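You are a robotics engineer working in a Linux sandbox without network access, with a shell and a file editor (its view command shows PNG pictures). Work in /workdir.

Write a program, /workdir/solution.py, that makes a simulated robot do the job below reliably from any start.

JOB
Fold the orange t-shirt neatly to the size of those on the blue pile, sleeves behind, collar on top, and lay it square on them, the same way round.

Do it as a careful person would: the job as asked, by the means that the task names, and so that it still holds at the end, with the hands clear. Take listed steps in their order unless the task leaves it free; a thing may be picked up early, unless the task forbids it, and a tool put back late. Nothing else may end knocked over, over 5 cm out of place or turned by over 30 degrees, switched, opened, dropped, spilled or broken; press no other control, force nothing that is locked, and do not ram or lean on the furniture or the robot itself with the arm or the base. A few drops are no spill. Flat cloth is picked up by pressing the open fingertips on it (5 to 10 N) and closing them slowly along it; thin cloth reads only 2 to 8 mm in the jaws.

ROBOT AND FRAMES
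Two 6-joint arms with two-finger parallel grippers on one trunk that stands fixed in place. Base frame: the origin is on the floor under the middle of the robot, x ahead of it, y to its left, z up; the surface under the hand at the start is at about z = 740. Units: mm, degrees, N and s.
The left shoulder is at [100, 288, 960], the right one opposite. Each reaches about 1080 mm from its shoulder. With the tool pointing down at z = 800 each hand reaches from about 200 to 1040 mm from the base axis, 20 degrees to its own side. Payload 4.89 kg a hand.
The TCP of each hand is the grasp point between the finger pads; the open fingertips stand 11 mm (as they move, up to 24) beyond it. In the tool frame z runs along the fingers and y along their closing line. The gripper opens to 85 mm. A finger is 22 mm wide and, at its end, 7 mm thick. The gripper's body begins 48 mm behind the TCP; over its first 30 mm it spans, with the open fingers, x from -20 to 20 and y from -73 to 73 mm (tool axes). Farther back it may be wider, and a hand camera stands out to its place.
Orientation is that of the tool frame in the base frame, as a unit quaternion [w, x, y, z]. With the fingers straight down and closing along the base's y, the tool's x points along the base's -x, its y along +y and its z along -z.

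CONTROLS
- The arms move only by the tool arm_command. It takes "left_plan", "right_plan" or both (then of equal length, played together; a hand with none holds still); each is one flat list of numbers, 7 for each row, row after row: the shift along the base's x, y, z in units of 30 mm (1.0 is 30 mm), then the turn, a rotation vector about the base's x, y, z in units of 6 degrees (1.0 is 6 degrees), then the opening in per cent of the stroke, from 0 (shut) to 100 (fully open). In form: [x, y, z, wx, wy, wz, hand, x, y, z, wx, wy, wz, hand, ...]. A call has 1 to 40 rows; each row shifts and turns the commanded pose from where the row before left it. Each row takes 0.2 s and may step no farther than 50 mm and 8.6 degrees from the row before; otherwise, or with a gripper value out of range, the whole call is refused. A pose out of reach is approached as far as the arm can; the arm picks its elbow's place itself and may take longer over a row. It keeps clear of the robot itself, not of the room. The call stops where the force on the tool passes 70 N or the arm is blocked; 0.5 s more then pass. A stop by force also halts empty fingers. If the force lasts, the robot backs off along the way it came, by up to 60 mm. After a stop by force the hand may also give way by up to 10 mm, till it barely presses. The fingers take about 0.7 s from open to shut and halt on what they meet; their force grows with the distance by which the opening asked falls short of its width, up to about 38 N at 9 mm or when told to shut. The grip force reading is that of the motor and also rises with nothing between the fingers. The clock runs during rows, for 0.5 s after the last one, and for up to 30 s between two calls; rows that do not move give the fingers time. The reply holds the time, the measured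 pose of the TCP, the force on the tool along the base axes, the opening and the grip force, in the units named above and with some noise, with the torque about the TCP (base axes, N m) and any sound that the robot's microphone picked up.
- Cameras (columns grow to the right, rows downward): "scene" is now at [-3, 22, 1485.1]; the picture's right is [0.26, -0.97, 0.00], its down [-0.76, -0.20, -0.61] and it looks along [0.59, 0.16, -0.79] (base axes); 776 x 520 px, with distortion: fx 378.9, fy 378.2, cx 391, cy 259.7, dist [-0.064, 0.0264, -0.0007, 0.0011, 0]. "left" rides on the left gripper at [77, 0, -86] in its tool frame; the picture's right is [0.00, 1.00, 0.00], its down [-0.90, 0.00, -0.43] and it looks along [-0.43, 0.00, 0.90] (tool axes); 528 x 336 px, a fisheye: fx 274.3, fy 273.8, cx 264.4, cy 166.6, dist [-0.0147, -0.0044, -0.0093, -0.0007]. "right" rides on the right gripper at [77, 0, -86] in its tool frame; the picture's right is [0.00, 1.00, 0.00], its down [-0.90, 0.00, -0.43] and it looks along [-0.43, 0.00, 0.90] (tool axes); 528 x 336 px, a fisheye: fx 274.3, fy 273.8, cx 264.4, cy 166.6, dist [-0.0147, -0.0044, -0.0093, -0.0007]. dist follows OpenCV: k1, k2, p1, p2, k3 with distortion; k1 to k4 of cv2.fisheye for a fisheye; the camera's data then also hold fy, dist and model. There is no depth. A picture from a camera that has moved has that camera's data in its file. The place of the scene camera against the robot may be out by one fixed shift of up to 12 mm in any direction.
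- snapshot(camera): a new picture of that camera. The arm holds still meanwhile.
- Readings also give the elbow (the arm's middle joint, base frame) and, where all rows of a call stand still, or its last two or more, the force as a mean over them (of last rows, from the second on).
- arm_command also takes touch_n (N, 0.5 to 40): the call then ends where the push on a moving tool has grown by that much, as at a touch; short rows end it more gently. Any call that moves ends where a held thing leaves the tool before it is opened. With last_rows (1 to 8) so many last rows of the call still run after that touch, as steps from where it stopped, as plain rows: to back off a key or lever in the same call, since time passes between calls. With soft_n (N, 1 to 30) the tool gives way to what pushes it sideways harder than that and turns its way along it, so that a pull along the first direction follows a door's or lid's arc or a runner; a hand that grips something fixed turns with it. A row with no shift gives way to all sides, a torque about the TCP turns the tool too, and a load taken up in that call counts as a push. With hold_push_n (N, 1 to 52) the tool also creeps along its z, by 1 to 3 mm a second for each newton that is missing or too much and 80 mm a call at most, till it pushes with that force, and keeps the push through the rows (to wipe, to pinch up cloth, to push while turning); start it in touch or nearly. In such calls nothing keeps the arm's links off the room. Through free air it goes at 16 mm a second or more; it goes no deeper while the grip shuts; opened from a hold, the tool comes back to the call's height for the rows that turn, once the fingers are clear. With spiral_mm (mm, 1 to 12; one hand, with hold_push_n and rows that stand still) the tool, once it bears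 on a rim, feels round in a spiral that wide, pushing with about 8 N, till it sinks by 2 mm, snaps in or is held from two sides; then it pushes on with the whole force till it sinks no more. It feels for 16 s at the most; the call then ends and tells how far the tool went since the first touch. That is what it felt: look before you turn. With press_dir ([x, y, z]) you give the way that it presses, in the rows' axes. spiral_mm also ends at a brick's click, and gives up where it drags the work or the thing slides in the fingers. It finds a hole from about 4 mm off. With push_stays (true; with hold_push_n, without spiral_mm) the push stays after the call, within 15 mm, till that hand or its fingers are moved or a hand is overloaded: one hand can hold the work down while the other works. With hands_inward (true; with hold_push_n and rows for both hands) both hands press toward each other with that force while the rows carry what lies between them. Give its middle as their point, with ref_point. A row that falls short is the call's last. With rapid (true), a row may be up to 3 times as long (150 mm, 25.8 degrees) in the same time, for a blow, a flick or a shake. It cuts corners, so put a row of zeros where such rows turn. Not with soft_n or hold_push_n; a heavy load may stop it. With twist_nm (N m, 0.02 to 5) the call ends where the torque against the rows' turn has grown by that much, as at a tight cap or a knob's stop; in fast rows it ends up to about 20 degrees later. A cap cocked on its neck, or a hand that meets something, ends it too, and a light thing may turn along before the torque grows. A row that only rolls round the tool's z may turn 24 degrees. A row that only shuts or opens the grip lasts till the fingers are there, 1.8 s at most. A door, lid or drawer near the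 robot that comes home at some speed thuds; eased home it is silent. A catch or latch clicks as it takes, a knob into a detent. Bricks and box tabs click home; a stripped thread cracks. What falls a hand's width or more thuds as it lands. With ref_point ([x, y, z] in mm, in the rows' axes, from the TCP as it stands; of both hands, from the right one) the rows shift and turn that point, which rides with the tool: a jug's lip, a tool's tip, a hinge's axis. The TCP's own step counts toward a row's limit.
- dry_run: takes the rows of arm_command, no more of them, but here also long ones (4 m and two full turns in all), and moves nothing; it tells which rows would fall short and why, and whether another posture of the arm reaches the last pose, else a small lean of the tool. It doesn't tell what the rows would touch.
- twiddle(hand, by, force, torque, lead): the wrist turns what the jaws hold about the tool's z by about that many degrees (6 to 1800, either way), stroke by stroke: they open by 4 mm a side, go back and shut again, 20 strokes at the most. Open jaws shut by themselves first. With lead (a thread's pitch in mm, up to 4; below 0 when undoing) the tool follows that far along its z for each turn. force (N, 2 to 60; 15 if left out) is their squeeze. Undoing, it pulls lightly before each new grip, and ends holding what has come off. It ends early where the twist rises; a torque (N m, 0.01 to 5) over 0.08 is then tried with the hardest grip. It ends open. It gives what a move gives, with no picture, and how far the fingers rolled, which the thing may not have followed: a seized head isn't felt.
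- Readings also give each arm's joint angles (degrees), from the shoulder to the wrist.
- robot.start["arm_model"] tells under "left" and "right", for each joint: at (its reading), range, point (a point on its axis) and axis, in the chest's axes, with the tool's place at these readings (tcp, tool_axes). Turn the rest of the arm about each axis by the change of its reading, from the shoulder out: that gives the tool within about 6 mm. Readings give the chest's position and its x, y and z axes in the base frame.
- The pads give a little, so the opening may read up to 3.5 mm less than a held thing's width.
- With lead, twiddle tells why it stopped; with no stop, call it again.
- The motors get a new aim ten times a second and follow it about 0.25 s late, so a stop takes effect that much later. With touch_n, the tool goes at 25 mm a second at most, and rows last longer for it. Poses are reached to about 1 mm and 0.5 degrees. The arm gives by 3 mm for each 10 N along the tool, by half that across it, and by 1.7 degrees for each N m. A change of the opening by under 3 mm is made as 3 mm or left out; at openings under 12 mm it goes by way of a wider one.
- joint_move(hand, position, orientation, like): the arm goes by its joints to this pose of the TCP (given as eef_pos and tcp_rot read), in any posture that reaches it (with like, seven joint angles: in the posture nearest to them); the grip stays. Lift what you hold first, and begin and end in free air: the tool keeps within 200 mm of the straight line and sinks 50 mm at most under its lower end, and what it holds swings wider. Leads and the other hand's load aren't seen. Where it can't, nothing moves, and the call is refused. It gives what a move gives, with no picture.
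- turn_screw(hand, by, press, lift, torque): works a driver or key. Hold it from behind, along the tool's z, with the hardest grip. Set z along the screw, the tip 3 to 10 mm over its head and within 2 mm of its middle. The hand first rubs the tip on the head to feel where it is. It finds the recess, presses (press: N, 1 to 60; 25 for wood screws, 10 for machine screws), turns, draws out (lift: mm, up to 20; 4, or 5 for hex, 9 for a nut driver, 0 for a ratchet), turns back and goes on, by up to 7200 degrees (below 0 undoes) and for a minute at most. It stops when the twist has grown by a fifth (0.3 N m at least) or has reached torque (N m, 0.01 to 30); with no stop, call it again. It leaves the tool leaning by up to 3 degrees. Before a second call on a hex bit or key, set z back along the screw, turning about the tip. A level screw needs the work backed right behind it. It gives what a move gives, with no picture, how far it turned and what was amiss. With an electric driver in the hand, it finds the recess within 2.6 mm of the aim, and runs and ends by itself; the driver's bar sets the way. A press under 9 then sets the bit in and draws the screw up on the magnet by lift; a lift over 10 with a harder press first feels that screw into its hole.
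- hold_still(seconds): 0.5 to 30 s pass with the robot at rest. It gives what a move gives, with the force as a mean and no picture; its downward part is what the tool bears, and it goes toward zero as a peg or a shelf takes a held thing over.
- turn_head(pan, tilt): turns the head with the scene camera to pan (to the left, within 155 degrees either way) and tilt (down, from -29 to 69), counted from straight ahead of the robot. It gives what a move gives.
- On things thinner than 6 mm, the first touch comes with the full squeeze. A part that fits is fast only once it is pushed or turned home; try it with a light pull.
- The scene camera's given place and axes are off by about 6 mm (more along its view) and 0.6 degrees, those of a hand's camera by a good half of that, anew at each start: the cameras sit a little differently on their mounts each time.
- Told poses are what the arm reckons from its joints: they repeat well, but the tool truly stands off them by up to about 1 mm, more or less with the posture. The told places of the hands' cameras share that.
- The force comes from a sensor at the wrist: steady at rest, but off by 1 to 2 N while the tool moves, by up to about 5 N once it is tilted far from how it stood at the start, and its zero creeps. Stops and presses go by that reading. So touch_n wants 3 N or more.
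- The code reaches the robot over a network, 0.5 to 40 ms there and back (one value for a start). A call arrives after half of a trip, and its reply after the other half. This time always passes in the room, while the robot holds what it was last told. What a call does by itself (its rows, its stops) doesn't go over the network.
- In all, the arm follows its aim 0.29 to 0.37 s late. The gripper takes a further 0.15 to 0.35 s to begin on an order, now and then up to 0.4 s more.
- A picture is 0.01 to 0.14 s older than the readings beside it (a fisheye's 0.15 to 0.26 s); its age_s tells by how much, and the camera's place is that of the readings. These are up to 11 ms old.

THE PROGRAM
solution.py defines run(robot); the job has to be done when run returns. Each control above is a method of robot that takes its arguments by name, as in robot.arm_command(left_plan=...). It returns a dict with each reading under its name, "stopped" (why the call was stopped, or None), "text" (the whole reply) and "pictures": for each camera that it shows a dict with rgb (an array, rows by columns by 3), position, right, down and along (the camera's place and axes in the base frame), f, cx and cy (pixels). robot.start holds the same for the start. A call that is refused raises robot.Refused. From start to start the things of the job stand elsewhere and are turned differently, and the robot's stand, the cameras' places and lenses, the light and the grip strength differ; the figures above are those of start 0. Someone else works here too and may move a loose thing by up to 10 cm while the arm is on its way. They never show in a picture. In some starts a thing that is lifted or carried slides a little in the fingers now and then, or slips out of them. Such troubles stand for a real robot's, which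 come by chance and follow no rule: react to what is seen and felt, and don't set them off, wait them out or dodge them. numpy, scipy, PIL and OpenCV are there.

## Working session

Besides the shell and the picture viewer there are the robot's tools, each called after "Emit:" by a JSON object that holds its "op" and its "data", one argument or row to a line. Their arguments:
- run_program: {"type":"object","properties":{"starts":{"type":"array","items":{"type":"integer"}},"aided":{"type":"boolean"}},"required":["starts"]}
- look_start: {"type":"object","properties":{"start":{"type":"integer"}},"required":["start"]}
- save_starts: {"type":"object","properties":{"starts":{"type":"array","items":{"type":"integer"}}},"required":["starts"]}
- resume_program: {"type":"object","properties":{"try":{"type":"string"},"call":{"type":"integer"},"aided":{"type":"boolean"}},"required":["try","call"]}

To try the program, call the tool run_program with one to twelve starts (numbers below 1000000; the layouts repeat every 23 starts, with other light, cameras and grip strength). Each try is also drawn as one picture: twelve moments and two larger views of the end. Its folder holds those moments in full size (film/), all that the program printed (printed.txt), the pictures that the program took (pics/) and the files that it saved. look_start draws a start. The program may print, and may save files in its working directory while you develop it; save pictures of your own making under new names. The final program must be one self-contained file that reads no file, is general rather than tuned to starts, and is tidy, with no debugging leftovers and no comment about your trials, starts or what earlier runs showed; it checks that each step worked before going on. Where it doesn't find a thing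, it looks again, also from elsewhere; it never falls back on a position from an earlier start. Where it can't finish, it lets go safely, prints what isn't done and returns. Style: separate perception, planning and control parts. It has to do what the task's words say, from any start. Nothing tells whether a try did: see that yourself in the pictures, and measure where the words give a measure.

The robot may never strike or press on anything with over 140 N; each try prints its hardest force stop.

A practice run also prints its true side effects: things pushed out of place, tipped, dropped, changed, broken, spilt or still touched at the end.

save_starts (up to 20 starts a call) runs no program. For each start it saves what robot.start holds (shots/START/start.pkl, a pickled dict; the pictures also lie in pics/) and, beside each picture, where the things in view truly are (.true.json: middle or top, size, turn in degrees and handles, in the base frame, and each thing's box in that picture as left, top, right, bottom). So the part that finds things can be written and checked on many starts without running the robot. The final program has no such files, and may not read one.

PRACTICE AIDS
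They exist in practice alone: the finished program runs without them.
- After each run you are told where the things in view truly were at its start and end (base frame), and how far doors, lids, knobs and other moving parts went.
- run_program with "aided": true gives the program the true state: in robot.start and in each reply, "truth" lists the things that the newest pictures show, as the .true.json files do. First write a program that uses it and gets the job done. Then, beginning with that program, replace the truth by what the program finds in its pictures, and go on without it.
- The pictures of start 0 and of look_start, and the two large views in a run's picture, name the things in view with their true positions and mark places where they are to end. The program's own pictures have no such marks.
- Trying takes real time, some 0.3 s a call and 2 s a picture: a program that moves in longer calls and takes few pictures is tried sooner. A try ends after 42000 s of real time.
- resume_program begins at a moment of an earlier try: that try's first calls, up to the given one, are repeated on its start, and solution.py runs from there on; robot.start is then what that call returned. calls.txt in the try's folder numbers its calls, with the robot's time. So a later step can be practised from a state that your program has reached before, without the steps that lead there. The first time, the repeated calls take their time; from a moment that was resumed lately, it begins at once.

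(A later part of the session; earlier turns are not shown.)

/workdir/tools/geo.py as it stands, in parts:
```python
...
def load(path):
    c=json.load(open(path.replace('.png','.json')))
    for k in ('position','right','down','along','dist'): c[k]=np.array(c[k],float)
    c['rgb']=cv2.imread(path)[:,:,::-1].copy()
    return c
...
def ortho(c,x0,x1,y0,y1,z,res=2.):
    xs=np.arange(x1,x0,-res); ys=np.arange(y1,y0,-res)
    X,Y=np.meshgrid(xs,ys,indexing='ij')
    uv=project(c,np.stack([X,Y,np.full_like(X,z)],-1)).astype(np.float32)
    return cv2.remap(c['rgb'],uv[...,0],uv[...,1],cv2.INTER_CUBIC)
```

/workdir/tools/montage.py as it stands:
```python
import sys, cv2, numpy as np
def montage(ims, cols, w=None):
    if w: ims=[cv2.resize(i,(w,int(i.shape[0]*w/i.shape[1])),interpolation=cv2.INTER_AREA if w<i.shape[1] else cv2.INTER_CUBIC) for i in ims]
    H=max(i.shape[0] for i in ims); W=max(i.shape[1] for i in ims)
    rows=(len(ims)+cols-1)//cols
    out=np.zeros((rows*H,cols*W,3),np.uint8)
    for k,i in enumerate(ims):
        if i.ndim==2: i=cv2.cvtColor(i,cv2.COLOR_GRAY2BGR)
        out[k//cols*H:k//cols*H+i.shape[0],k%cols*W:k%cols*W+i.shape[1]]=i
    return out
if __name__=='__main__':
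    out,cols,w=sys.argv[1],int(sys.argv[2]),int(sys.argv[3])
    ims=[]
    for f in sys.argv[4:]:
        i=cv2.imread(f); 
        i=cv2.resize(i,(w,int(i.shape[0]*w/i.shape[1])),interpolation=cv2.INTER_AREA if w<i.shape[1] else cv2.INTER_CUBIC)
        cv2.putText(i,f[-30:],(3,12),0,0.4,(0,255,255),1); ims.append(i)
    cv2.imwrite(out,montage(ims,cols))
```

```bash
cd /workdir && cat src/e3lib.py src/e3.py && cat tools/geo.py tools/mock0.py
```

```text
def pinch(A,pts,opening=50,force=7,z0=744,pics=True):
    R={}
    for h,(xy,cl) in pts.items(): R[h]=pinch_pose(h,P(xy,TZ+90),best_yaw(h,xy,cl),805)
    A.move('over',step=110,turn=22,**{h:[(P(pts[h][0],TZ+90),R[h],opening),(None,)] for h in pts})
    if pics:
        for h in pts: A.snap(h)
    F0={h:A.force(h)[2] for h in pts}
    A.move('down',**{h:[(P(pts[h][0],z0+10),R[h]),(P(pts[h][0],z0),R[h])] for h in pts})
    rows={}
    for h in pts:
        dz=float(np.clip((A.force(h)[2]-F0[h]-force)*0.35,-2.5,8))
        rows[h]=[[0,0,dz/30,0,0,0,opening]]+[[0,0,0.5/30,0,0,0,opening*f] for f in (.66,.33,0)]+[[0,0,0.1/30,0,0,0,0]]*2
    A.rows(rows,'pinch')
    if pics:
        for h in pts: A.snap(h)
    return {h:best_yaw(h,*pts[h]) for h in pts}
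def look(A,c,z=1130):
    A.move('look',step=110,turn=22,left=[(P((c[0]+90,max(c[1]+150,60)),z),down(0,(-12,0)),100),(None,)],right=[(P((c[0]-30,min(c[1]-150,-60)),z),down(0,(-12,0)),100),(None,)])
    pics={k:A.snap(k) for k in ('scene','left','right')}; A.rept(); return pics
def release(A,hands,away=None):
    away=away or {h:np.zeros(2) for h in hands}
    A.move('open',**{h:[(A.tip(h)+[0,0,.2*i],None,50) for i in range(1,6)]+[(A.tip(h)+P(away[h],30),),(A.tip(h)+P(away[h],75),),(A.tip(h)+P(away[h],120),)] for h in hands},step=47)
def tip_of(pts,d,inset=20):
    s=pts@d; near=pts[s>s.max()-45]; end=pts[s>s.max()-10].mean(0); ax=unit(end-near.mean(0))
    return end-inset*ax,angle(ax)+90
def lay2(A,yc,xa,xb,guess,L,known=False):
    """hands go from xa (high) to xb (low)"""
    yaws={h:angle(-A.rot(h).apply([1,0,0])[:2]) for h in HANDS}
    turn=wrap(90-angle(A.tip('left')-A.tip('right')))
    up={h:(p:=A.tip(h)+[0.3*(xa-A.tip(h)[0]),0,220],air_pose(h,p,yaws[h])) for h in HANDS}
    for h in HANDS: yaws[h]=float(np.clip(yaws[h]+turn,-130,130))
    def both(x,z,d): return {h:(p:=P((x,yc+SIDE[h]*d/2),TZ+z),air_pose(h,p,yaws[h])) for h in HANDS}
    d=np.linalg.norm(A.tip('left')-A.tip('right'))
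    d=d-12 if known else max(min(d,9999),guess)
    H=L+60
    b=both(xa,H,d)
    A.move('lift2',step=80,turn=14,wait=1,**{h:[up[h],b[h]] for h in HANDS}); A.snap('scene'); A.rept()
    for i in range(8):
        T=(A.force('right')[1]-A.force('left')[1])/2
        if T>1.5 or min(A.last[h+'_gripper_width'] for h in HANDS)<0.6: break
        d+=12 if known else 35
        A.move('stretch',**both(xa,H,d))
    if T>3: d-=min(25,(T-2)*3)
    print('   held distance',d,'T',T); A.snap('scene'); A.rept()
    sg=np.sign(xb-xa)
    way=[both(xa+10*sg,L-10,d),both(xa+0.62*(xb-xa),0.25*L,d),both(xb-50*sg,25,d),both(xb,12,d)]
    A.move('lay2',step=48,**{h:[w[h] for w in way] for h in HANDS}); A.snap('scene')
    release(A,HANDS,{h:np.array([10*sg,8*SIDE[h]]) for h in HANDS})
    return look(A,((xa+xb)/2+20*sg,yc))
def frame(A):
    t=A.shirt(); c=np.array(t['own_corners'])[:,:2]; n=np.array(t['neck'][:2]); m=(c[0]+c[1])/2
    v=unit(n-m); u=np.array([-v[1],v[0]]); front=(c[0]-m)@u>0
    return c,n,m,u,v,front
def byy(a,b): return (a,b) if a[1]>b[1] else (b,a)
def corner_near(pts,p,d,r=45):
    q=pts[np.linalg.norm(pts-p,axis=1)<r]
    if len(q)<5: return p
    s=q@d; return q[s>s.max()-4].mean(0)
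def hem_grips(A,pts):
    c,n,m,u,v,front=frame(A); out={}
    for h,p in zip(HANDS,byy(c[0],c[1])):
        o=u*np.sign((p-m)@u); k=corner_near(pts,p,unit(o-v),35); print('   hem',h,p,k.round())
        out[h]=(k-13*o+15*v,angle(o))
    return out
def allpts(pics,box):
    return np.vstack([orange_points(pics[h],box,743,2.) for h in HANDS])
def arc(A,h,to,zend=14,hf=0.7):
    a=A.tip(h); b=P(to,TZ+zend); r=np.linalg.norm((b-a)[:2])/2; R=A.rot(h)
    n=int(np.clip(r/18,5,10)); yaw=angle(-R.apply([1,0,0])[:2])
    return [(p:=a+(b-a)*(1-np.cos(t))/2+[0,0,hf*r*np.sin(t)],R) for t in np.linspace(0,np.pi,n+1)[1:]]
def side_folds(A,grips,n,u,zend,UF=100):
    pinch(A,grips,45)
    for h in HANDS:
        p=grips[h][0]; ug=(p-n)@u; sg=np.sign(ug); tgt=p+u*(sg*(2*UF+4)-2*ug)
        A.move('fold',**{h:arc(A,h,tgt,zend+(4 if h=='right' else 0))}); A.snap('scene'); A.snap(h)
        release(A,[h],{h:-sg*u*8}); A.rept()
        if h=='left': A.move('clear',step=110,left=[(A.tip(h)+[-30,280,60],),(None,)])
def run(robot):
    A=Arms(robot); A.rep('start'); A.rept()
    c=np.array(A.shirt()['centre'])
    if c[0]>520: box=(315,1090,-190,640); xc=560; ya,yb=-120,480; yc=130; x0,x1=330,870
    else: box=(220,990,-345,535); xc=520; ya,yb=-200,400; yc=40; x0,x1=290,830
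    A.take(robot.turn_head(pan=4,tilt=47),'head')
    pics=look(A,c[:2]-[40,0],1050)
    pts=orange_points(pics['left'],box,745,2.); k=np.array(A.shirt()['own_corners'][3][:2])
    far=pts[np.argmax(np.linalg.norm(pts-pts.mean(0),axis=1))]; print('farthest',far,'sleeve',k)
    q=pts[np.linalg.norm(pts-k,axis=1)<60]; far=q[np.argmax(np.linalg.norm(q-pts.mean(0),axis=1))]
    xy,cl=tip_of(q,unit(far-pts.mean(0))); print('tip',xy,cl)
    A.move('away',step=110,right=((450,-480,1050),down(0)))
    yaw=pinch(A,{'left':(xy,cl)})['left']
    top=P((xc,ya),TZ+640)
    A.move('lift',step=80,turn=14,wait=1,left=[(A.tip('left')+[0,0,250],),(top,air_pose('left',top,yaw))]); A.snap('scene'); A.rept()
    A.move('lay',step=48,left=[(p:=P((xc,ya+(yb-ya)*f),TZ+z),air_pose('left',p,yaw)) for f,z in ((.03,520),(.7,130),(1,25))],right=[(None,),(None,),(P((xc-20,ya+30),1080),down(0,(-12,0)),100)],turn=8)
    A.snap('scene'); pic=A.snap('right'); A.rept()
    pts=orange_points(pic,box); xy,cl=tip_of(pts,np.array([0,-1.])); print('tip',xy,cl)
    pinch(A,{'right':(xy,cl)})
    pics=lay2(A,yc,x0+100,x1-50,0,340)
    for it in range(3):
        c,n,m,u,v,front=frame(A); pts=allpts(pics,box); mid=pts.mean(0)
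        if it==0 and np.linalg.norm(c[2]-c[3])>230 or it==1 and not done:
            g={}
            for h,p in zip(HANDS,byy(c[2],c[3])):
                o=unit(p-mid); k=corner_near(pts,p,o,30); g[h]=(k-24*o,angle(o)+90)
            pinch(A,g); pics=lay2(A,yc,x0,x1-60,440,390); done=True; continue
        if it==0: done=False
        keep=done and not front
        pinch(A,hem_grips(A,pts),45)
        toward=(v[0]>0)==keep
        pics=lay2(A,yc,*((920,400) if toward else (x0,x1)),280,460,known=done)
        if done: break
    c,n,m,u,v,front=frame(A); print('FLAT? front',front)
    if front or A.shirt()['lies_open']<0.7: return
    pts=allpts(pics,box); g={}
    for h,p in zip(HANDS,byy(c[2],c[3])):
        o=u*np.sign((p-n)@u); ax=unit(o*0.87-v*0.5); dn=unit(-o*0.5-v*0.87)
        g[h]=(p+35*dn-16*ax,angle(o))
    side_folds(A,g,n,u,16)
    pics=look(A,(n+m)/2)
    n0,u0,v0=n,u,v
    g={}
    c,n,m,u,v,front=frame(A)
    for h,p in zip(HANDS,byy(c[0],c[1])):
        o=u0*np.sign((p-n0)@u0); g[h]=(p-10*o+22*v0,angle(o)); print('hem u',(p-n0)@u0)
    side_folds(A,g,n0,u0,12)
    pics=look(A,(n+m)/2)
    A.take(robot.hold_still(seconds=2),'still'); A.snap('scene'); A.rept()
import numpy as np, cv2, json
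def load(path):
    c=json.load(open(path.replace('.png','.json')))
    for k in ('position','right','down','along','dist'): c[k]=np.array(c[k],float)
    c['rgb']=cv2.imread(path)[:,:,::-1].copy()
    return c
def project(c,P):
    P=np.asarray(P,float); d=P-c['position']
    x=d@c['right']; y=d@c['down']; z=d@c['along']
    k=c['dist']
    if c['model']=='fisheye':
        r=np.hypot(x,y); th=np.arctan2(r,z); t2=th*th
        td=th*(1+t2*(k[0]+t2*(k[1]+t2*(k[2]+t2*k[3]))))
        s=td/np.maximum(r,1e-9); u=x*s; v=y*s; ok=th<1.25
    else:
        zz=np.maximum(z,1e-6); a=x/zz; b=y/zz; r2=a*a+b*b
        g=1+r2*(k[0]+r2*(k[1]+r2*k[4]))
        u=a*g+2*k[2]*a*b+k[3]*(r2+2*a*a); v=b*g+k[2]*(r2+2*b*b)+2*k[3]*a*b; ok=(z>0)&(r2<3)
    uv=np.stack([u*c['f']+c['cx'],v*c['fy']+c['cy']],-1)
    uv[~ok]=-1000
    return uv
def ortho(c,x0,x1,y0,y1,z,res=2.):
    xs=np.arange(x1,x0,-res); ys=np.arange(y1,y0,-res)
    X,Y=np.meshgrid(xs,ys,indexing='ij')
    uv=project(c,np.stack([X,Y,np.full_like(X,z)],-1)).astype(np.float32)
    return cv2.remap(c['rgb'],uv[...,0],uv[...,1],cv2.INTER_CUBIC)
import sys,pickle,json,runpy,numpy as np,os
from scipy.spatial.transform import Rotation as Rot
class Mock:
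    class Refused(Exception): pass
    def __init__(s,n,G):
        s.start=pickle.load(open(f'/workdir/shots/{n}/start.pkl','rb')); s.G=G
        s.start['truth']=json.load(open(f'/workdir/shots/{n}/pics/000_scene.true.json'))['things']
        t=s.start['truth'][0]; s.k=t['own_corners'][3]; t['neck']=[860,130,742]; t['own_corners']=[[400,-35,742],[400,295,742],[750,380,742],[750,-120,742]]; t['lies_open']=.9
        s.st=dict(s.start)
    def arm_command(s,left_plan=None,right_plan=None,rapid=False,**kw):
        st=s.st=dict(s.st); worst=''
        for h,pl in (('left',left_plan),('right',right_plan)):
            if pl is None: continue
            rows=np.array(pl).reshape(-1,7); assert len(rows)<=40
            p=np.array(st[h+'_eef_pos']); q=st[h+'_tcp_rot']; R=Rot.from_quat([*q[1:],q[0]]); k=3 if rapid else 1
            for r in rows:
                assert np.linalg.norm(r[:3])*30<=50*k and np.linalg.norm(r[3:6])*6<=8.6*k,(r,k)
                p=p+r[:3]*30; R=Rot.from_rotvec(r[3:6]*6,degrees=True)*R
                i=s.G['ik'](h,p+23*R.apply([0,0,1]),R)
                if i['d']>812 or abs(i['q6'])>170 or i['sin5']<.3 or i['d']<200: worst+=f" {h} d{i['d']:.0f} q6 {i['q6']:.0f}"
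            st[h+'_eef_pos']=p.tolist(); q=R.as_quat(); st[h+'_tcp_rot']=[q[3],*q[:3]]; st[h+'_gripper_width']=max(3,rows[-1,6]*.85)
        T=3. if st['left_eef_pos'][1]-st['right_eef_pos'][1]>380 else 0
        st['left_wrist_force']=[0,-T,0]; st['right_wrist_force']=[0,T,0]
        st['time_s']=round(st['time_s']+len(rows)*.2+.5,1); st['stopped']=worst or None
        if worst: print('!!!',worst)
        st['stopped']=None
        return st
    def turn_head(s,**k): return s.st
    def hold_still(s,**k): return s.st
    def snapshot(s,camera): return dict(pictures=s.start['pictures'],truth=s.start['truth'])
os.chdir('/tmp'); G=runpy.run_path('/workdir/solution.py'); G['run'](Mock(int(sys.argv[1]),G))
```

View /workdir/runs/005_start14/film.png

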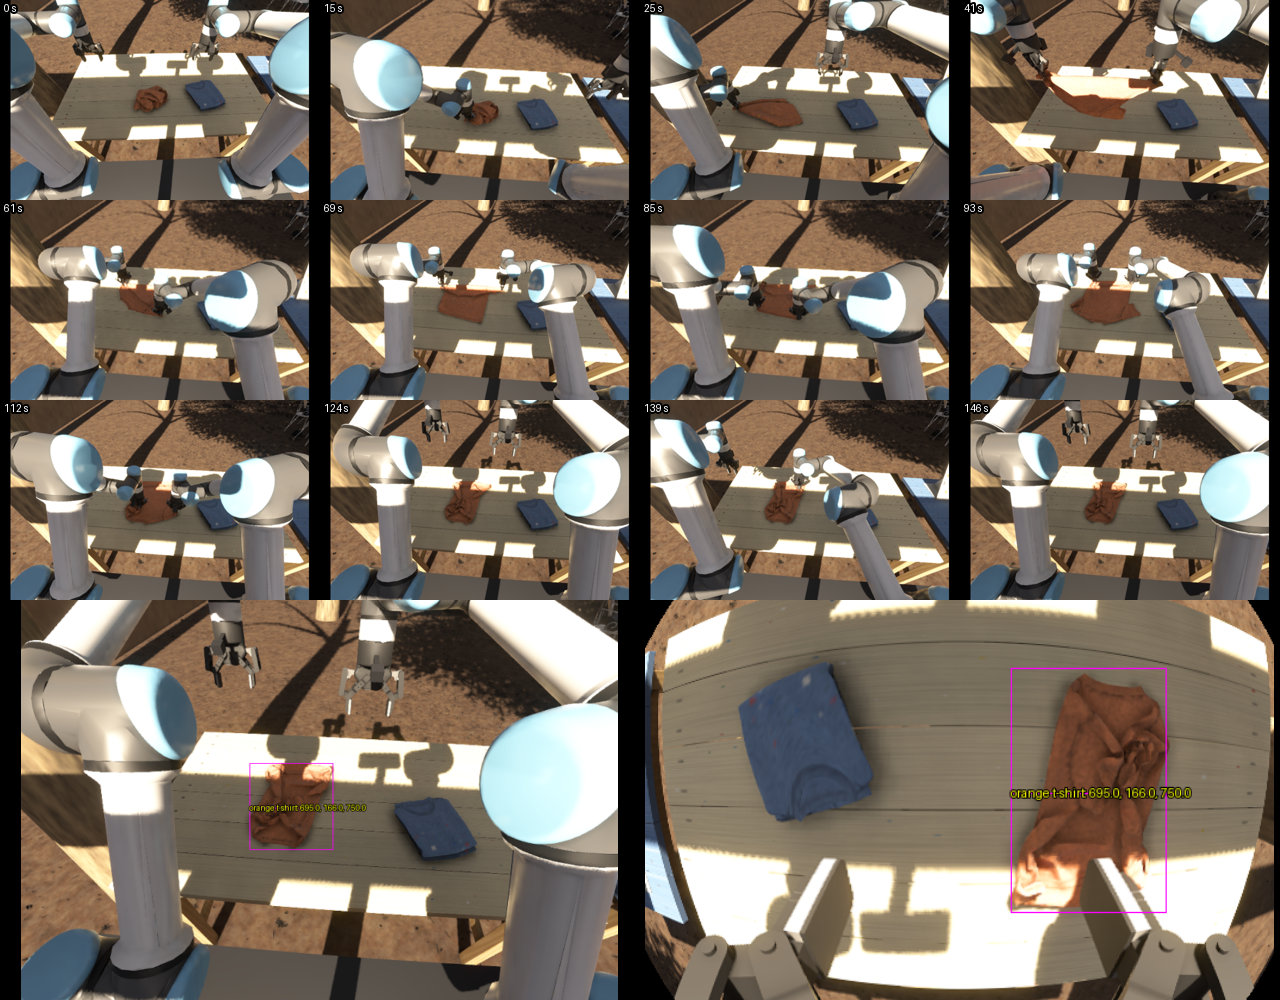

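```bash
cd /workdir && cat runs/005_start14/printed.txt | cut -c1-260; ls runs/005_start14/pics | grep png | tr '\n' ' '; ls view
```

```text
#0 start t0.0 W0  | l [650, 349, 993] F[0.0, 0.0, 0.0] w85.2 | r [638, -260, 990] F[0.0, 0.0, 0.0] w85.2
     truth [[489, 61, 742], [553, 9, 745], [549, -48, 741], [515, 129, 741]] neck [663.0, 7.0, 749.0] open 0.18 top 828.0 {}
#1 head t1.1 W3  | l [650, 350, 993] F[-0.2, 0.3, -0.2] w85.2 | r [638, -260, 990] F[-0.3, -0.3, -0.3] w85.2
#2 look(3) t2.5 W6  | l [615, 187, 1050] F[-0.1, -0.3, 0.2] w85.2 | r [495, -113, 1050] F[0.6, 0.3, -0.2] w85.2
     truth [[489, 61, 742], [553, 9, 745], [549, -48, 741], [515, 129, 741]] neck [663.0, 7.0, 749.0] open 0.18 top 828.0 {}
farthest [489. 142.] sleeve [515. 129.]
tip [509.14014682 126.47044304] 238.08121475978552
#6 away(4) t4.3 W17  | l [615, 187, 1050] F[-0.3, -0.2, 0.6] w85.2 | r [450, -480, 1050] F[0.7, -0.6, -0.3] w85.2
#7 over(4) t6.4 W22  | l [509, 127, 830] F[-0.3, -0.2, 0.2] w42.4 | r [450, -480, 1050] F[0.2, 0.4, -0.2] w85.2
#9 down(3) t7.7 W38  | l [509, 126, 744] F[-0.2, -0.2, 0.5] w42.4 | r [450, -480, 1050] F[0.2, 0.6, -0.2] w85.2
#10 pinch(6) t15.5 W326  | l [510, 125, 745] F[-0.7, -1.6, 4.6] w6.4 | r [450, -480, 1050] F[-0.2, 0.6, -0.2] w85.2
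#12 lift(11) t18.5 W420  | l [560, -119, 1378] F[-0.5, 0.6, -2.4] w6.4 | r [450, -480, 1050] F[0.5, -0.1, 0.3] w85.2
     truth [[597, -46, 1102], [531, -191, 933], [554, -107, 955], [567, -123, 1379]] neck [630.0, -99.0, 1172.0] open 0.1 top 1406.0 {}
#14 lay(24) t24.8 W606  | l [560, 479, 765] F[-0.4, -0.2, 0.2] w6.4 | r [540, -91, 1080] F[0.4, 0.3, -0.6] w85.2
     truth [[560, 259, 741], [496, 28, 744], [554, 96, 754], [567, 475, 761]] neck [617.0, 255.0, 742.0] open 0.38 top 792.0 {}
tip [517.65652865  60.16102433] -35.64958538631214
#17 over(4) t27.9 W696  | l [560, 479, 765] F[-0.1, 0.0, -0.2] w6.4 | r [517, 60, 830] F[-0.3, -0.7, -0.1] w42.8
#19 down(3) t29.2 W734  | l [560, 479, 765] F[-0.3, -0.4, 0.1] w6.4 | r [518, 61, 744] F[0.4, -0.8, 1.0] w42.8
#20 pinch(6) t37.3 W962  | l [560, 479, 765] F[-0.3, -0.6, 0.2] w6.4 | r [518, 61, 744] F[0.5, 0.1, 2.9] w5.2
#22 lift2(7) t40.2 W1044  | l [430, 342, 1140] F[-0.1, -0.8, -0.4] w6.4 | r [430, -81, 1139] F[0.2, -0.1, -0.9] w3.6
     truth [[421, 139, 930], [418, -107, 1133], [445, 36, 813], [437, 339, 1136]] neck [450.0, 300.0, 913.0] open 0.17 top 1167.0 {}
#24 stretch(1) t41.1 W1072  | l [430, 358, 1140] F[-0.1, -2.3, 0.0] w6.4 | r [430, -98, 1140] F[0.2, 1.6, -0.7] w3.6
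   held distance 456.01668599850325 T 1.95
     truth [[398, 137, 956], [418, -126, 1135], [470, 40, 828], [438, 354, 1136]] neck [459.0, 305.0, 916.0] open 0.19 top 1167.0 {}
#26 lay2(15) t44.9 W1197  | l [820, 358, 753] F[-0.9, -1.3, 1.4] w6.4 | r [820, -98, 752] F[0.0, 1.3, 0.4] w3.6
#28 open(8) t47.8 W1267  | l [831, 366, 872] F[-0.4, -0.5, -0.4] w42.4 | r [830, -107, 872] F[-0.3, 0.0, -0.5] w42.4
#29 look(5) t49.5 W1280  | l [734, 280, 1130] F[-0.2, -0.6, 0.3] w84.8 | r [615, -59, 1130] F[0.3, 0.4, -0.4] w85.2
     truth [[629, 146, 756], [809, -116, 746], [534, 46, 743], [836, 366, 765]] neck [627.0, 314.0, 742.0] open 0.58 top 791.0 {}
#33 over(4) t51.8 W1289  | l [835, 357, 831] F[-0.3, -0.5, -0.1] w42.4 | r [557, 45, 830] F[0.2, -0.1, -0.8] w43.2
#36 down(3) t53.1 W1313  | l [834, 357, 746] F[-0.5, 0.0, 4.7] w42.8 | r [558, 46, 744] F[0.2, -0.2, 0.6] w43.2
#37 pinch(6) t61.0 W1633  | l [835, 358, 748] F[-1.8, 0.1, 6.3] w10.0 | r [558, 45, 744] F[0.5, 0.4, 1.5] w4.8
#40 lift2(11) t64.2 W1756  | l [329, 349, 1187] F[-0.2, -1.1, -0.7] w9.2 | r [330, -90, 1190] F[0.2, 0.1, -0.4] w4.8
     truth [[452, 262, 926], [323, 33, 843], [322, -110, 1189], [328, 352, 1196]] neck [314.0, 162.0, 1081.0] open 0.15 top 1209.0 {}
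#42 stretch(1) t65.2 W1792  | l [330, 367, 1190] F[-0.2, -4.7, -0.5] w9.2 | r [331, -106, 1189] F[0.7, 4.8, -0.6] w4.8
   held distance 466.75 T 4.75
     truth [[407, 349, 917], [318, 34, 860], [322, -126, 1187], [329, 372, 1198]] neck [324.0, 163.0, 1104.0] open 0.13 top 1212.0 {}
#44 lay2(17) t69.3 W1933  | l [811, 364, 753] F[-1.3, -3.3, 1.5] w9.2 | r [809, -104, 753] F[-0.2, 2.4, 0.5] w4.8
#46 open(8) t72.2 W2000  | l [821, 372, 871] F[0.0, 0.1, -0.4] w42.4 | r [820, -112, 872] F[0.3, -0.2, -0.5] w42.8
#47 look(6) t74.0 W2011  | l [679, 280, 1130] F[-0.4, -0.3, 0.8] w85.2 | r [559, -60, 1131] F[-0.2, -0.2, -0.1] w85.2
     truth [[611, 333, 742], [510, 41, 747], [841, -52, 746], [813, 380, 770]] neck [717.0, 192.0, 746.0] open 0.58 top 791.0 {}
   hem left [611. 333.] [587. 355.]
   hem right [510.  41.] [513.  38.]
#51 over(4) t75.7 W2018  | l [602, 343, 831] F[-0.7, -0.4, 0.3] w38.8 | r [527, 52, 829] F[-0.1, -0.4, 0.5] w38.8
#54 down(3) t77.1 W2036  | l [604, 343, 745] F[-1.1, -0.2, 5.2] w38.8 | r [528, 51, 744] F[0.1, -0.3, 0.6] w38.8
#55 pinch(6) t84.7 W2252  | l [603, 342, 746] F[-0.1, -4.5, 6.3] w6.4 | r [529, 52, 744] F[0.6, 1.9, 2.1] w4.4
#58 lift2(9) t87.9 W2323  | l [329, 274, 1258] F[-0.2, -1.0, -0.7] w3.6 | r [330, -14, 1260] F[0.2, 0.7, -0.6] w4.0
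     truth [[300, 293, 1229], [316, -19, 1269], [353, -27, 897], [346, 305, 952]] neck [355.0, 193.0, 842.0] open 0.19 top 1280.0 {}
#60 stretch(1) t88.8 W2342  | l [330, 279, 1260] F[-0.5, -2.6, -0.4] w3.6 | r [330, -19, 1260] F[0.4, 2.0, -0.1] w4.0
   held distance 299.01941625997057 T 2.3
     truth [[301, 297, 1230], [317, -24, 1269], [334, -24, 899], [331, 315, 955]] neck [348.0, 195.0, 845.0] open 0.17 top 1280.0 {}
#62 lay2(18) t93.1 W2428  | l [870, 279, 752] F[-1.3, -2.3, 0.6] w3.6 | r [870, -20, 752] F[0.0, 1.8, -0.2] w4.0
#64 open(8) t96.0 W2467  | l [880, 288, 871] F[0.1, 0.1, -0.4] w42.4 | r [880, -28, 871] F[-0.1, -0.2, -0.1] w42.0
#65 look(5) t97.8 W2470  | l [710, 280, 1131] F[0.0, -0.2, 0.1] w85.2 | r [590, -60, 1131] F[0.7, 0.4, -0.6] w85.2
     truth [[820, 299, 759], [857, -30, 757], [563, -79, 745], [605, 383, 761]] neck [486.0, 186.0, 742.0] open 0.8 top 769.0 {}
FLAT? front False
#69 over(4) t100.1 W2478  | l [622, 349, 831] F[-0.7, -0.4, 0.1] w38.4 | r [589, -52, 830] F[-0.1, -0.6, 0.2] w38.8
#72 down(3) t101.5 W2491  | l [623, 349, 745] F[-0.7, 0.2, 2.1] w38.8 | r [590, -51, 744] F[0.4, -0.2, 0.2] w38.8
#73 pinch(6) t109.5 W2721  | l [623, 349, 746] F[-0.4, 0.7, 4.8] w4.0 | r [590, -51, 744] F[0.8, -0.1, 2.4] w4.4
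#76 fold(7) t111.7 W2790  | l [599, 193, 754] F[-0.1, 0.0, 0.1] w4.0 | r [590, -51, 744] F[0.3, 0.0, 3.6] w4.0
#79 open(8) t114.7 W2860  | l [598, 185, 874] F[-0.5, -0.1, -0.1] w43.2 | r [590, -51, 744] F[0.6, -0.1, 2.7] w4.0
     truth [[786, 259, 770], [854, -31, 757], [567, -67, 741], [587, 224, 757]] neck [488.0, 180.0, 742.0] open 0.66 top 777.0 {}
#80 clear(4) t116.1 W2893  | l [567, 465, 934] F[-0.7, -0.4, -0.2] w43.2 | r [590, -51, 744] F[0.2, -1.2, 2.4] w4.0
#81 fold(11) t119.0 W2954  | l [568, 465, 934] F[-0.2, -0.5, -0.3] w43.2 | r [623, 182, 760] F[0.4, -0.8, 0.5] w4.0
#84 open(8) t122.1 W3017  | l [568, 465, 934] F[-0.2, -0.3, -0.1] w43.2 | r [624, 190, 880] F[0.1, -0.5, -0.5] w42.0
     truth [[786, 259, 770], [811, -12, 767], [601, 160, 757], [587, 225, 756]] neck [488.0, 180.0, 742.0] open 0.49 top 779.0 {}
#85 look(5) t124.0 W3020  | l [752, 310, 1131] F[-0.6, -0.5, 0.6] w85.2 | r [632, -60, 1130] F[-0.1, 0.3, -0.4] w85.2
     truth [[786, 259, 770], [811, -12, 767], [601, 160, 757], [587, 225, 756]] neck [488.0, 180.0, 742.0] open 0.49 top 779.0 {}
hem u -115.60253339198745
hem u 148.93659723050746
#89 over(5) t125.8 W3027  | l [762, 252, 830] F[-0.6, -0.1, -0.4] w38.4 | r [791, 1, 829] F[0.3, -0.4, 0.0] w38.4
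#92 down(3) t127.2 W3043  | l [764, 253, 746] F[-1.7, 0.5, 4.9] w38.8 | r [790, 1, 745] F[0.0, -0.4, 0.5] w38.4
#93 pinch(6) t131.0 W3128  | l [763, 252, 747] F[-0.4, -0.8, 6.1] w2.4 | r [791, 1, 744] F[-0.1, -0.1, 2.3] w1.6
#96 fold(5) t132.8 W3171  | l [761, 245, 750] F[-0.3, 0.3, 0.9] w2.4 | r [791, 1, 744] F[0.1, 0.0, 2.4] w1.6
#99 open(8) t135.7 W3230  | l [760, 237, 870] F[-0.5, 0.0, -0.4] w42.4 | r [791, 2, 744] F[-0.3, -0.2, 2.8] w1.6
     truth [[781, 258, 767], [808, -16, 768], [612, 156, 760], [592, 226, 756]] neck [489.0, 180.0, 742.0] open 0.49 top 778.0 {}
#100 clear(4) t137.2 W3256  | l [730, 517, 930] F[-0.3, -0.6, 0.0] w42.4 | r [791, 1, 744] F[0.1, -0.3, 2.1] w1.6
#101 fold(5) t138.8 W3283  | l [730, 518, 930] F[-0.1, -0.5, -0.5] w42.4 | r [801, 74, 756] F[0.4, -0.7, 1.2] w1.6
#104 open(8) t141.6 W3331  | l [730, 517, 930] F[0.0, -0.6, 0.0] w42.4 | r [802, 82, 876] F[-0.4, -0.2, -0.4] w42.4
     truth [[782, 258, 767], [817, 69, 777], [612, 155, 760], [592, 226, 756]] neck [489.0, 180.0, 742.0] open 0.47 top 791.0 {}
#105 look(5) t143.3 W3338  | l [733, 301, 1130] F[-0.2, -1.0, 0.8] w84.8 | r [613, -60, 1130] F[0.0, 0.1, -0.1] w85.2
     truth [[782, 258, 767], [818, 69, 777], [612, 155, 760], [592, 226, 756]] neck [489.0, 180.0, 742.0] open 0.47 top 791.0 {}
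#109 still t145.9 W3346  | l [733, 301, 1129] F[-0.3, -0.9, 0.1] w84.8 | r [613, -61, 1130] F[0.1, 0.3, -0.4] w85.2
     truth [[782, 258, 767], [818, 69, 777], [612, 155, 760], [592, 226, 756]] neck [489.0, 180.0, 742.0] open 0.47 top 791.0 {}
000_left.png 000_right.png 000_scene.png 003_scene.png 004_left.png 005_right.png 008_left.png 013_left.png 015_scene.png 018_scene.png 019_right.png 021_right.png 025_right.png 027_scene.png 029_scene.png 031_scene.png 034_scene.png 035_left.png 036_right.png 038_left.png 039_right.png 043_left.png 044_right.png 046_scene.png 048_scene.png 050_scene.png 053_scene.png 054_left.png 055_right.png 057_left.png 058_right.png 062_left.png 063_right.png 065_scene.png 067_scene.png 069_scene.png 072_scene.png 073_left.png 074_right.png 076_left.png 077_right.png 081_left.png 082_right.png 084_scene.png 085_left.png 090_scene.png 091_right.png 094_scene.png 095_left.png 096_right.png 098_left.png 099_right.png 103_left.png 104_right.png 106_scene.png 107_left.png 111_scene.png 112_right.png 115_scene.png 116_left.png 117_right.png 119_scene.png a.png
c1.png
m1.png
m2.png
o.png
o2.png
```

```bash
cd /workdir && cat tools/looks.py && python3 tools/montage.py view/m1.png 3 640 runs/005_start14/pics/054_left.png runs/005_start14/pics/073_left.png runs/005_start14/pics/074_right.png runs/005_start14/pics/095_left.png runs/005_start14/pics/096_right.png runs/005_start14/pics/116_left.png; ls runs/005_start15/pics | grep png | tr '\n' ' '
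```

```text
import sys,glob; sys.path.insert(0,'/workdir/tools')
from geo import *; from montage import montage
def looks(r,cam='left'):
    al=sorted(glob.glob(f'/workdir/runs/{r}/pics/*{cam}.png'))
    return [a for a in al if json.load(open(a.replace('png','json')))['position'][2]>1190 and '/000_' not in a]
if __name__=='__main__':
    ims=[]
    for r,yc in (('005_start15',40),('005_start14',130)):
        for f in looks(r):
            c=load(f); i=ortho(c,380,940,yc-300,yc+300,745,1.25)[:,:,::-1].copy(); cv2.putText(i,r+f[-13:-4],(5,15),0,.5,(0,0,255)); ims.append(i)
    cv2.imwrite('view/o.png',montage(ims,4))
000_left.png 000_right.png 000_scene.png 003_scene.png 004_left.png 005_right.png 008_left.png 012_left.png 014_scene.png 017_scene.png 018_right.png 020_right.png 024_right.png 026_scene.png 028_scene.png 030_scene.png 033_scene.png 034_left.png 035_right.png 037_left.png 038_right.png 042_left.png 043_right.png 045_scene.png 047_scene.png 049_scene.png 053_scene.png 054_left.png 055_right.png 057_left.png 058_right.png 062_left.png 063_right.png 065_scene.png 067_scene.png 069_scene.png 072_scene.png 073_left.png 074_right.png 076_left.png 077_right.png 081_left.png 082_right.png 084_scene.png 085_left.png 090_scene.png 091_right.png 094_scene.png 095_left.png 096_right.png 098_left.png 099_right.png 103_left.png 104_right.png 106_scene.png 107_left.png 111_scene.png 112_right.png 115_scene.png 116_left.png 117_right.png 119_scene.png 
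```

View /workdir/view/m1.png

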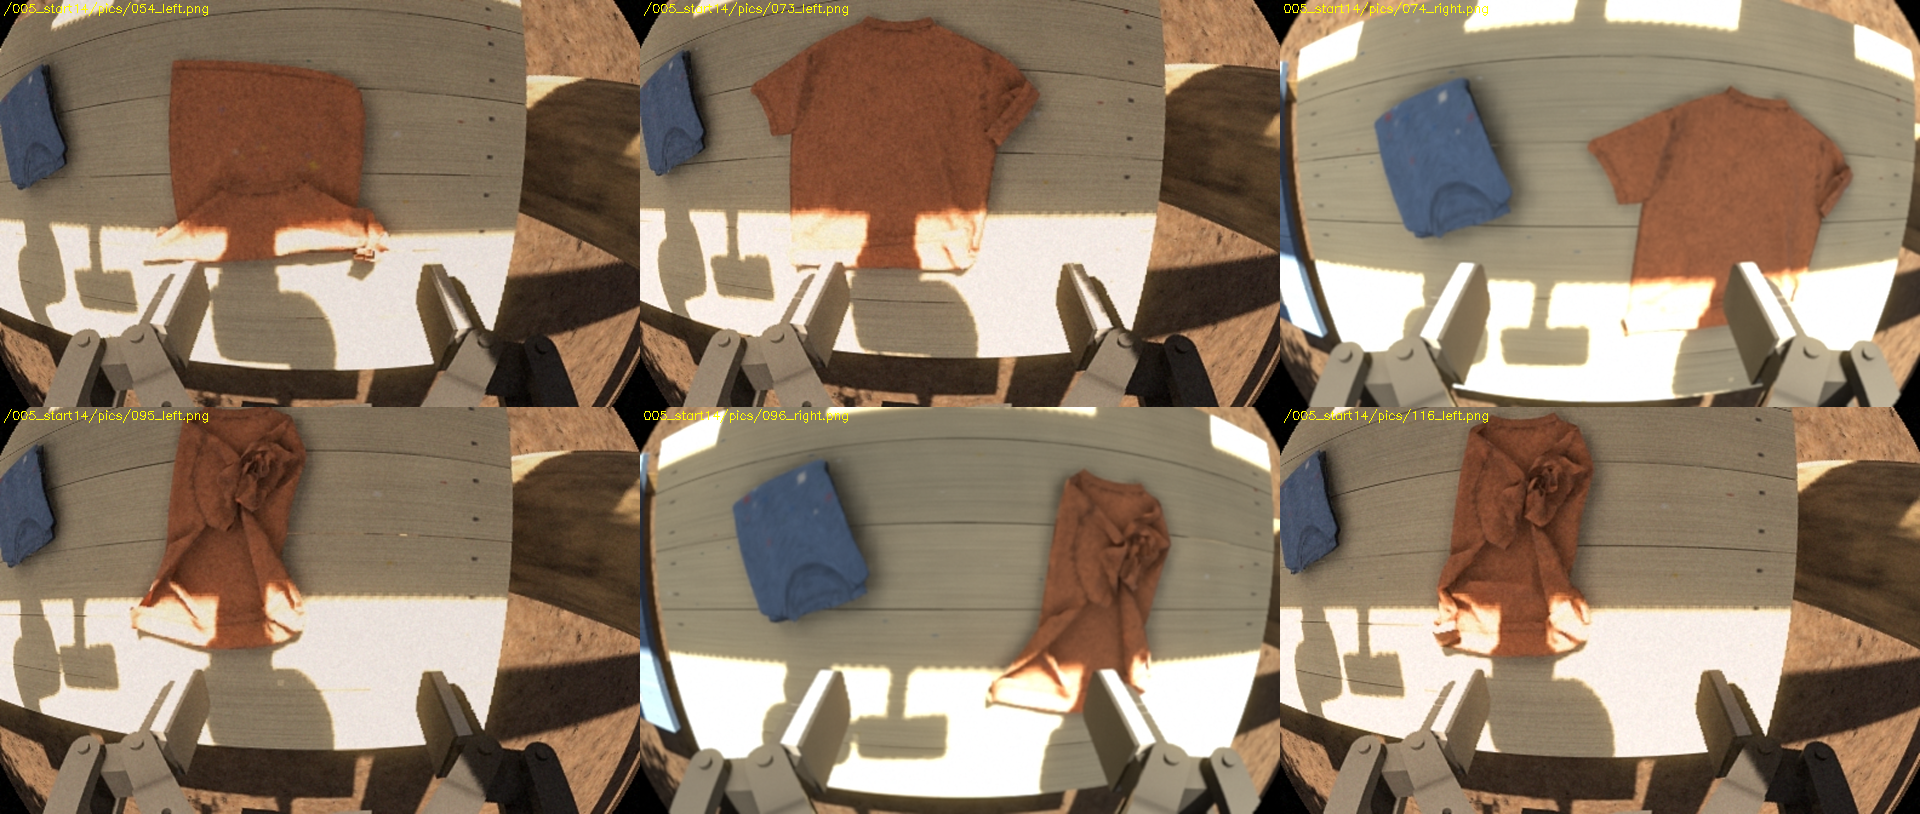

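```bash
cd /workdir && python3 tools/looks.py
```

```text
(no output)
```

View /workdir/view/o.png

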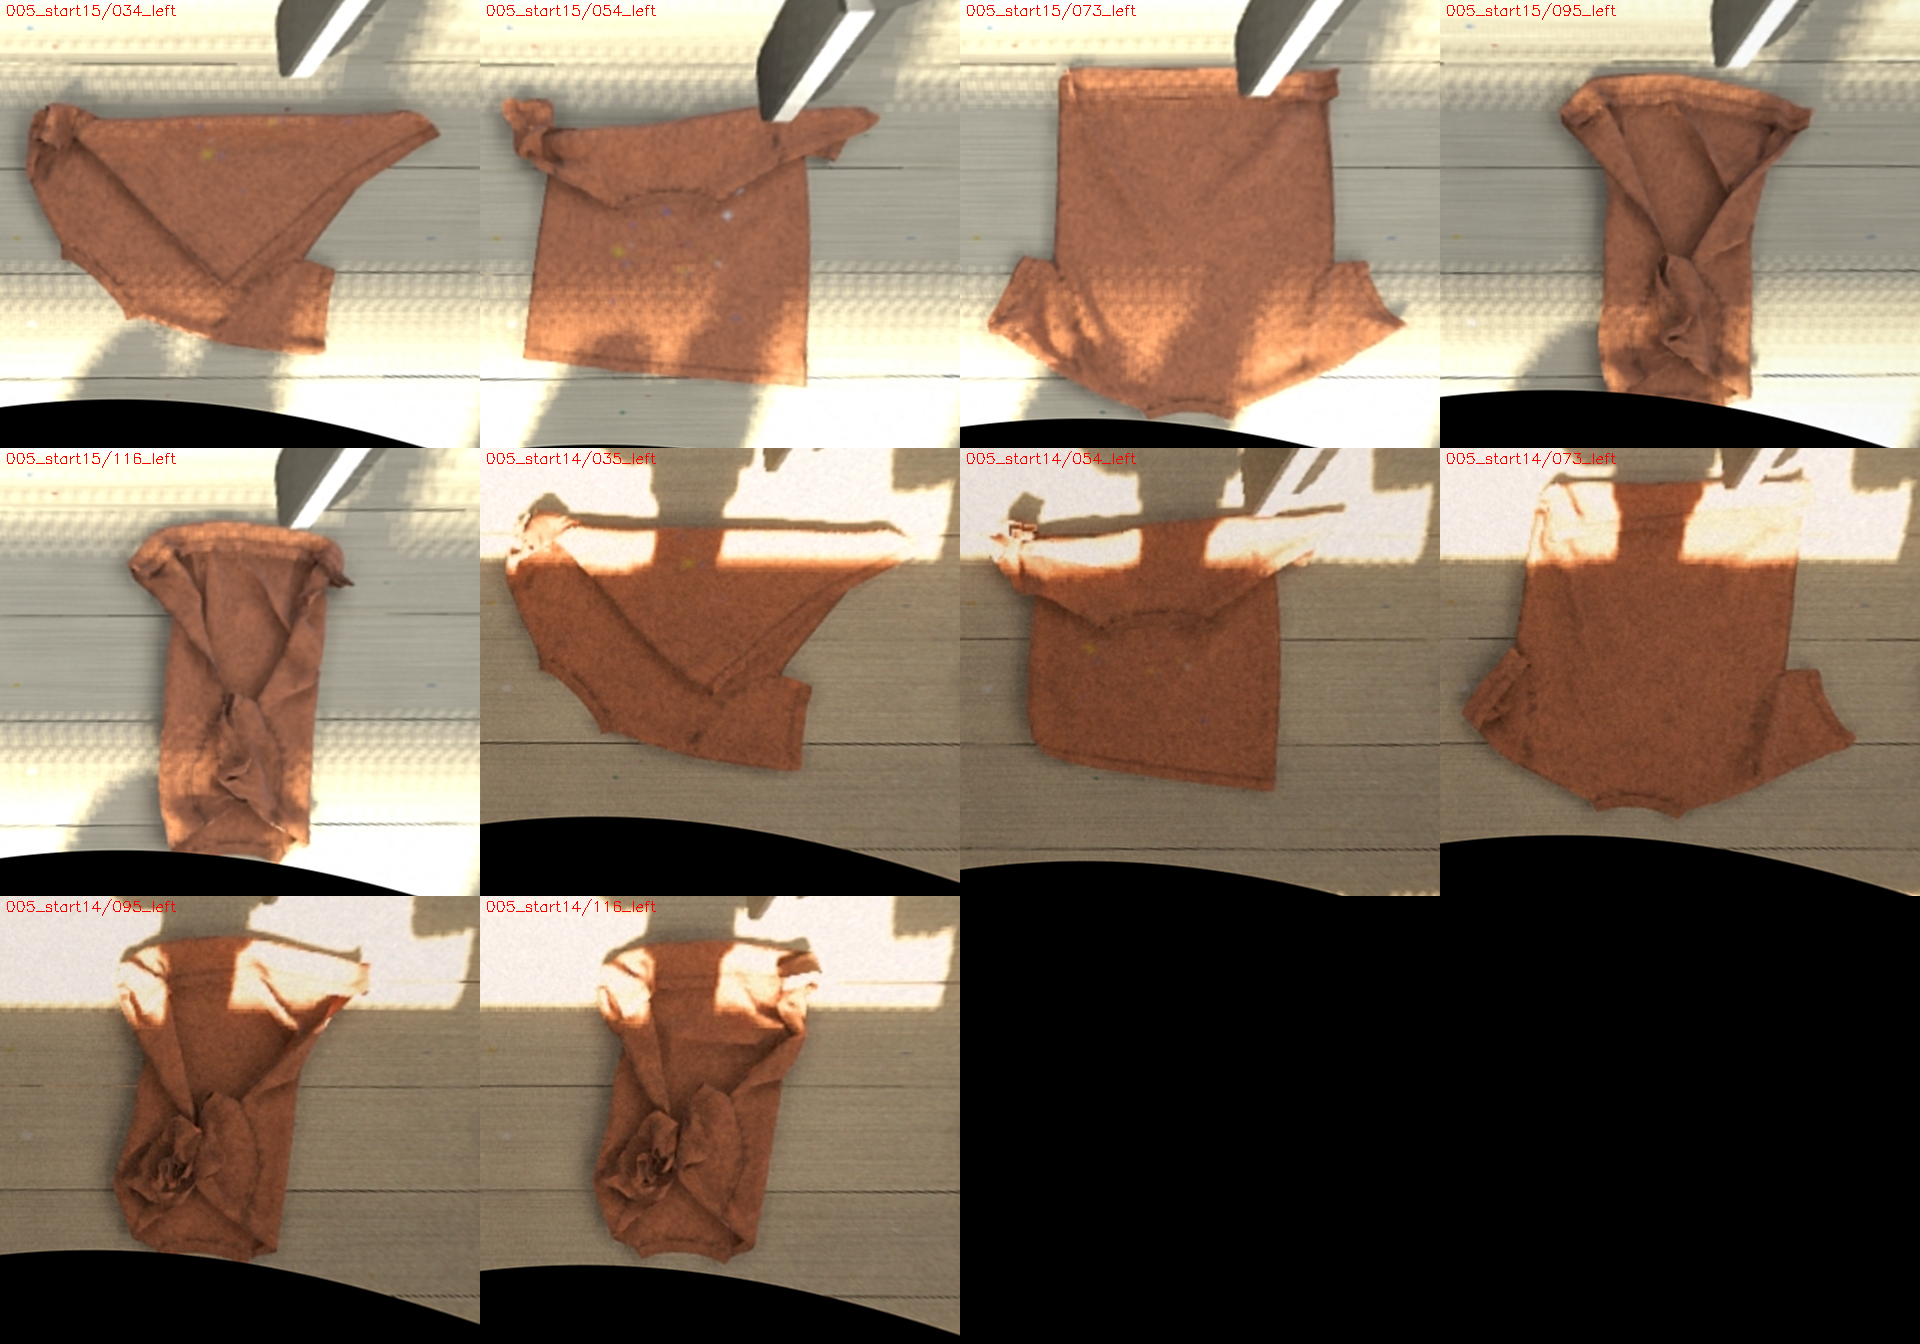

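```bash
cd /workdir && cat > /tmp/a.py <<'E'
import sys; sys.path.insert(0,'/workdir/tools')
from geo import *
from montage import montage
import glob
ims=[]
for f in ['runs/005_start14/pics/073_left.png','runs/005_start14/pics/074_right.png','runs/005_start14/pics/072_scene.png','runs/005_start15/pics/073_left.png','runs/005_start15/pics/074_right.png','runs/005_start15/pics/072_scene.png']:
    c=load(f); yc=130 if '14' in f else 40
    o=ortho(c,380,940,yc-300,yc+300,742,1.5).astype(np.float32)
    g=cv2.GaussianBlur(o,(0,0),1.2); r,gg,b=g[...,0],g[...,1],g[...,2]
    ims+= [o[:,:,::-1].astype(np.uint8), cv2.applyColorMap(np.clip((r-gg+10)*4,0,255).astype(np.uint8),cv2.COLORMAP_JET), cv2.applyColorMap(np.clip((r-b+10)*2,0,255).astype(np.uint8),cv2.COLORMAP_JET)]
    print(f,[g[i,j].round().tolist() for i,j in ((70,280),(70,380),(200,200),(200,380),(20,200),(280,250),(330,380))])
cv2.imwrite('view/o.png',montage(ims,6))
E
python3 /tmp/a.py
```

```text
runs/005_start14/pics/073_left.png [[245.0, 224.0, 184.0], [248.0, 236.0, 228.0], [129.0, 74.0, 48.0], [136.0, 120.0, 97.0], [125.0, 106.0, 84.0], [114.0, 64.0, 44.0], [124.0, 109.0, 87.0]]
runs/005_start14/pics/074_right.png [[255.0, 255.0, 254.0], [255.0, 255.0, 255.0], [156.0, 97.0, 68.0], [160.0, 150.0, 124.0], [167.0, 113.0, 81.0], [137.0, 87.0, 60.0], [148.0, 139.0, 117.0]]
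runs/005_start14/pics/072_scene.png [[255.0, 229.0, 180.0], [255.0, 255.0, 250.0], [101.0, 60.0, 42.0], [108.0, 99.0, 83.0], [118.0, 65.0, 43.0], [67.0, 46.0, 33.0], [98.0, 89.0, 76.0]]
runs/005_start15/pics/073_left.png [[211.0, 137.0, 94.0], [211.0, 202.0, 175.0], [165.0, 107.0, 80.0], [171.0, 167.0, 152.0], [255.0, 255.0, 233.0], [246.0, 164.0, 113.0], [255.0, 255.0, 255.0]]
runs/005_start15/pics/074_right.png [[170.0, 111.0, 77.0], [173.0, 164.0, 139.0], [141.0, 90.0, 66.0], [144.0, 141.0, 125.0], [243.0, 230.0, 185.0], [212.0, 137.0, 91.0], [255.0, 255.0, 228.0]]
runs/005_start15/pics/072_scene.png [[84.0, 43.0, 26.0], [172.0, 156.0, 130.0], [140.0, 87.0, 63.0], [143.0, 132.0, 114.0], [244.0, 221.0, 176.0], [218.0, 136.0, 88.0], [255.0, 255.0, 215.0]]
```

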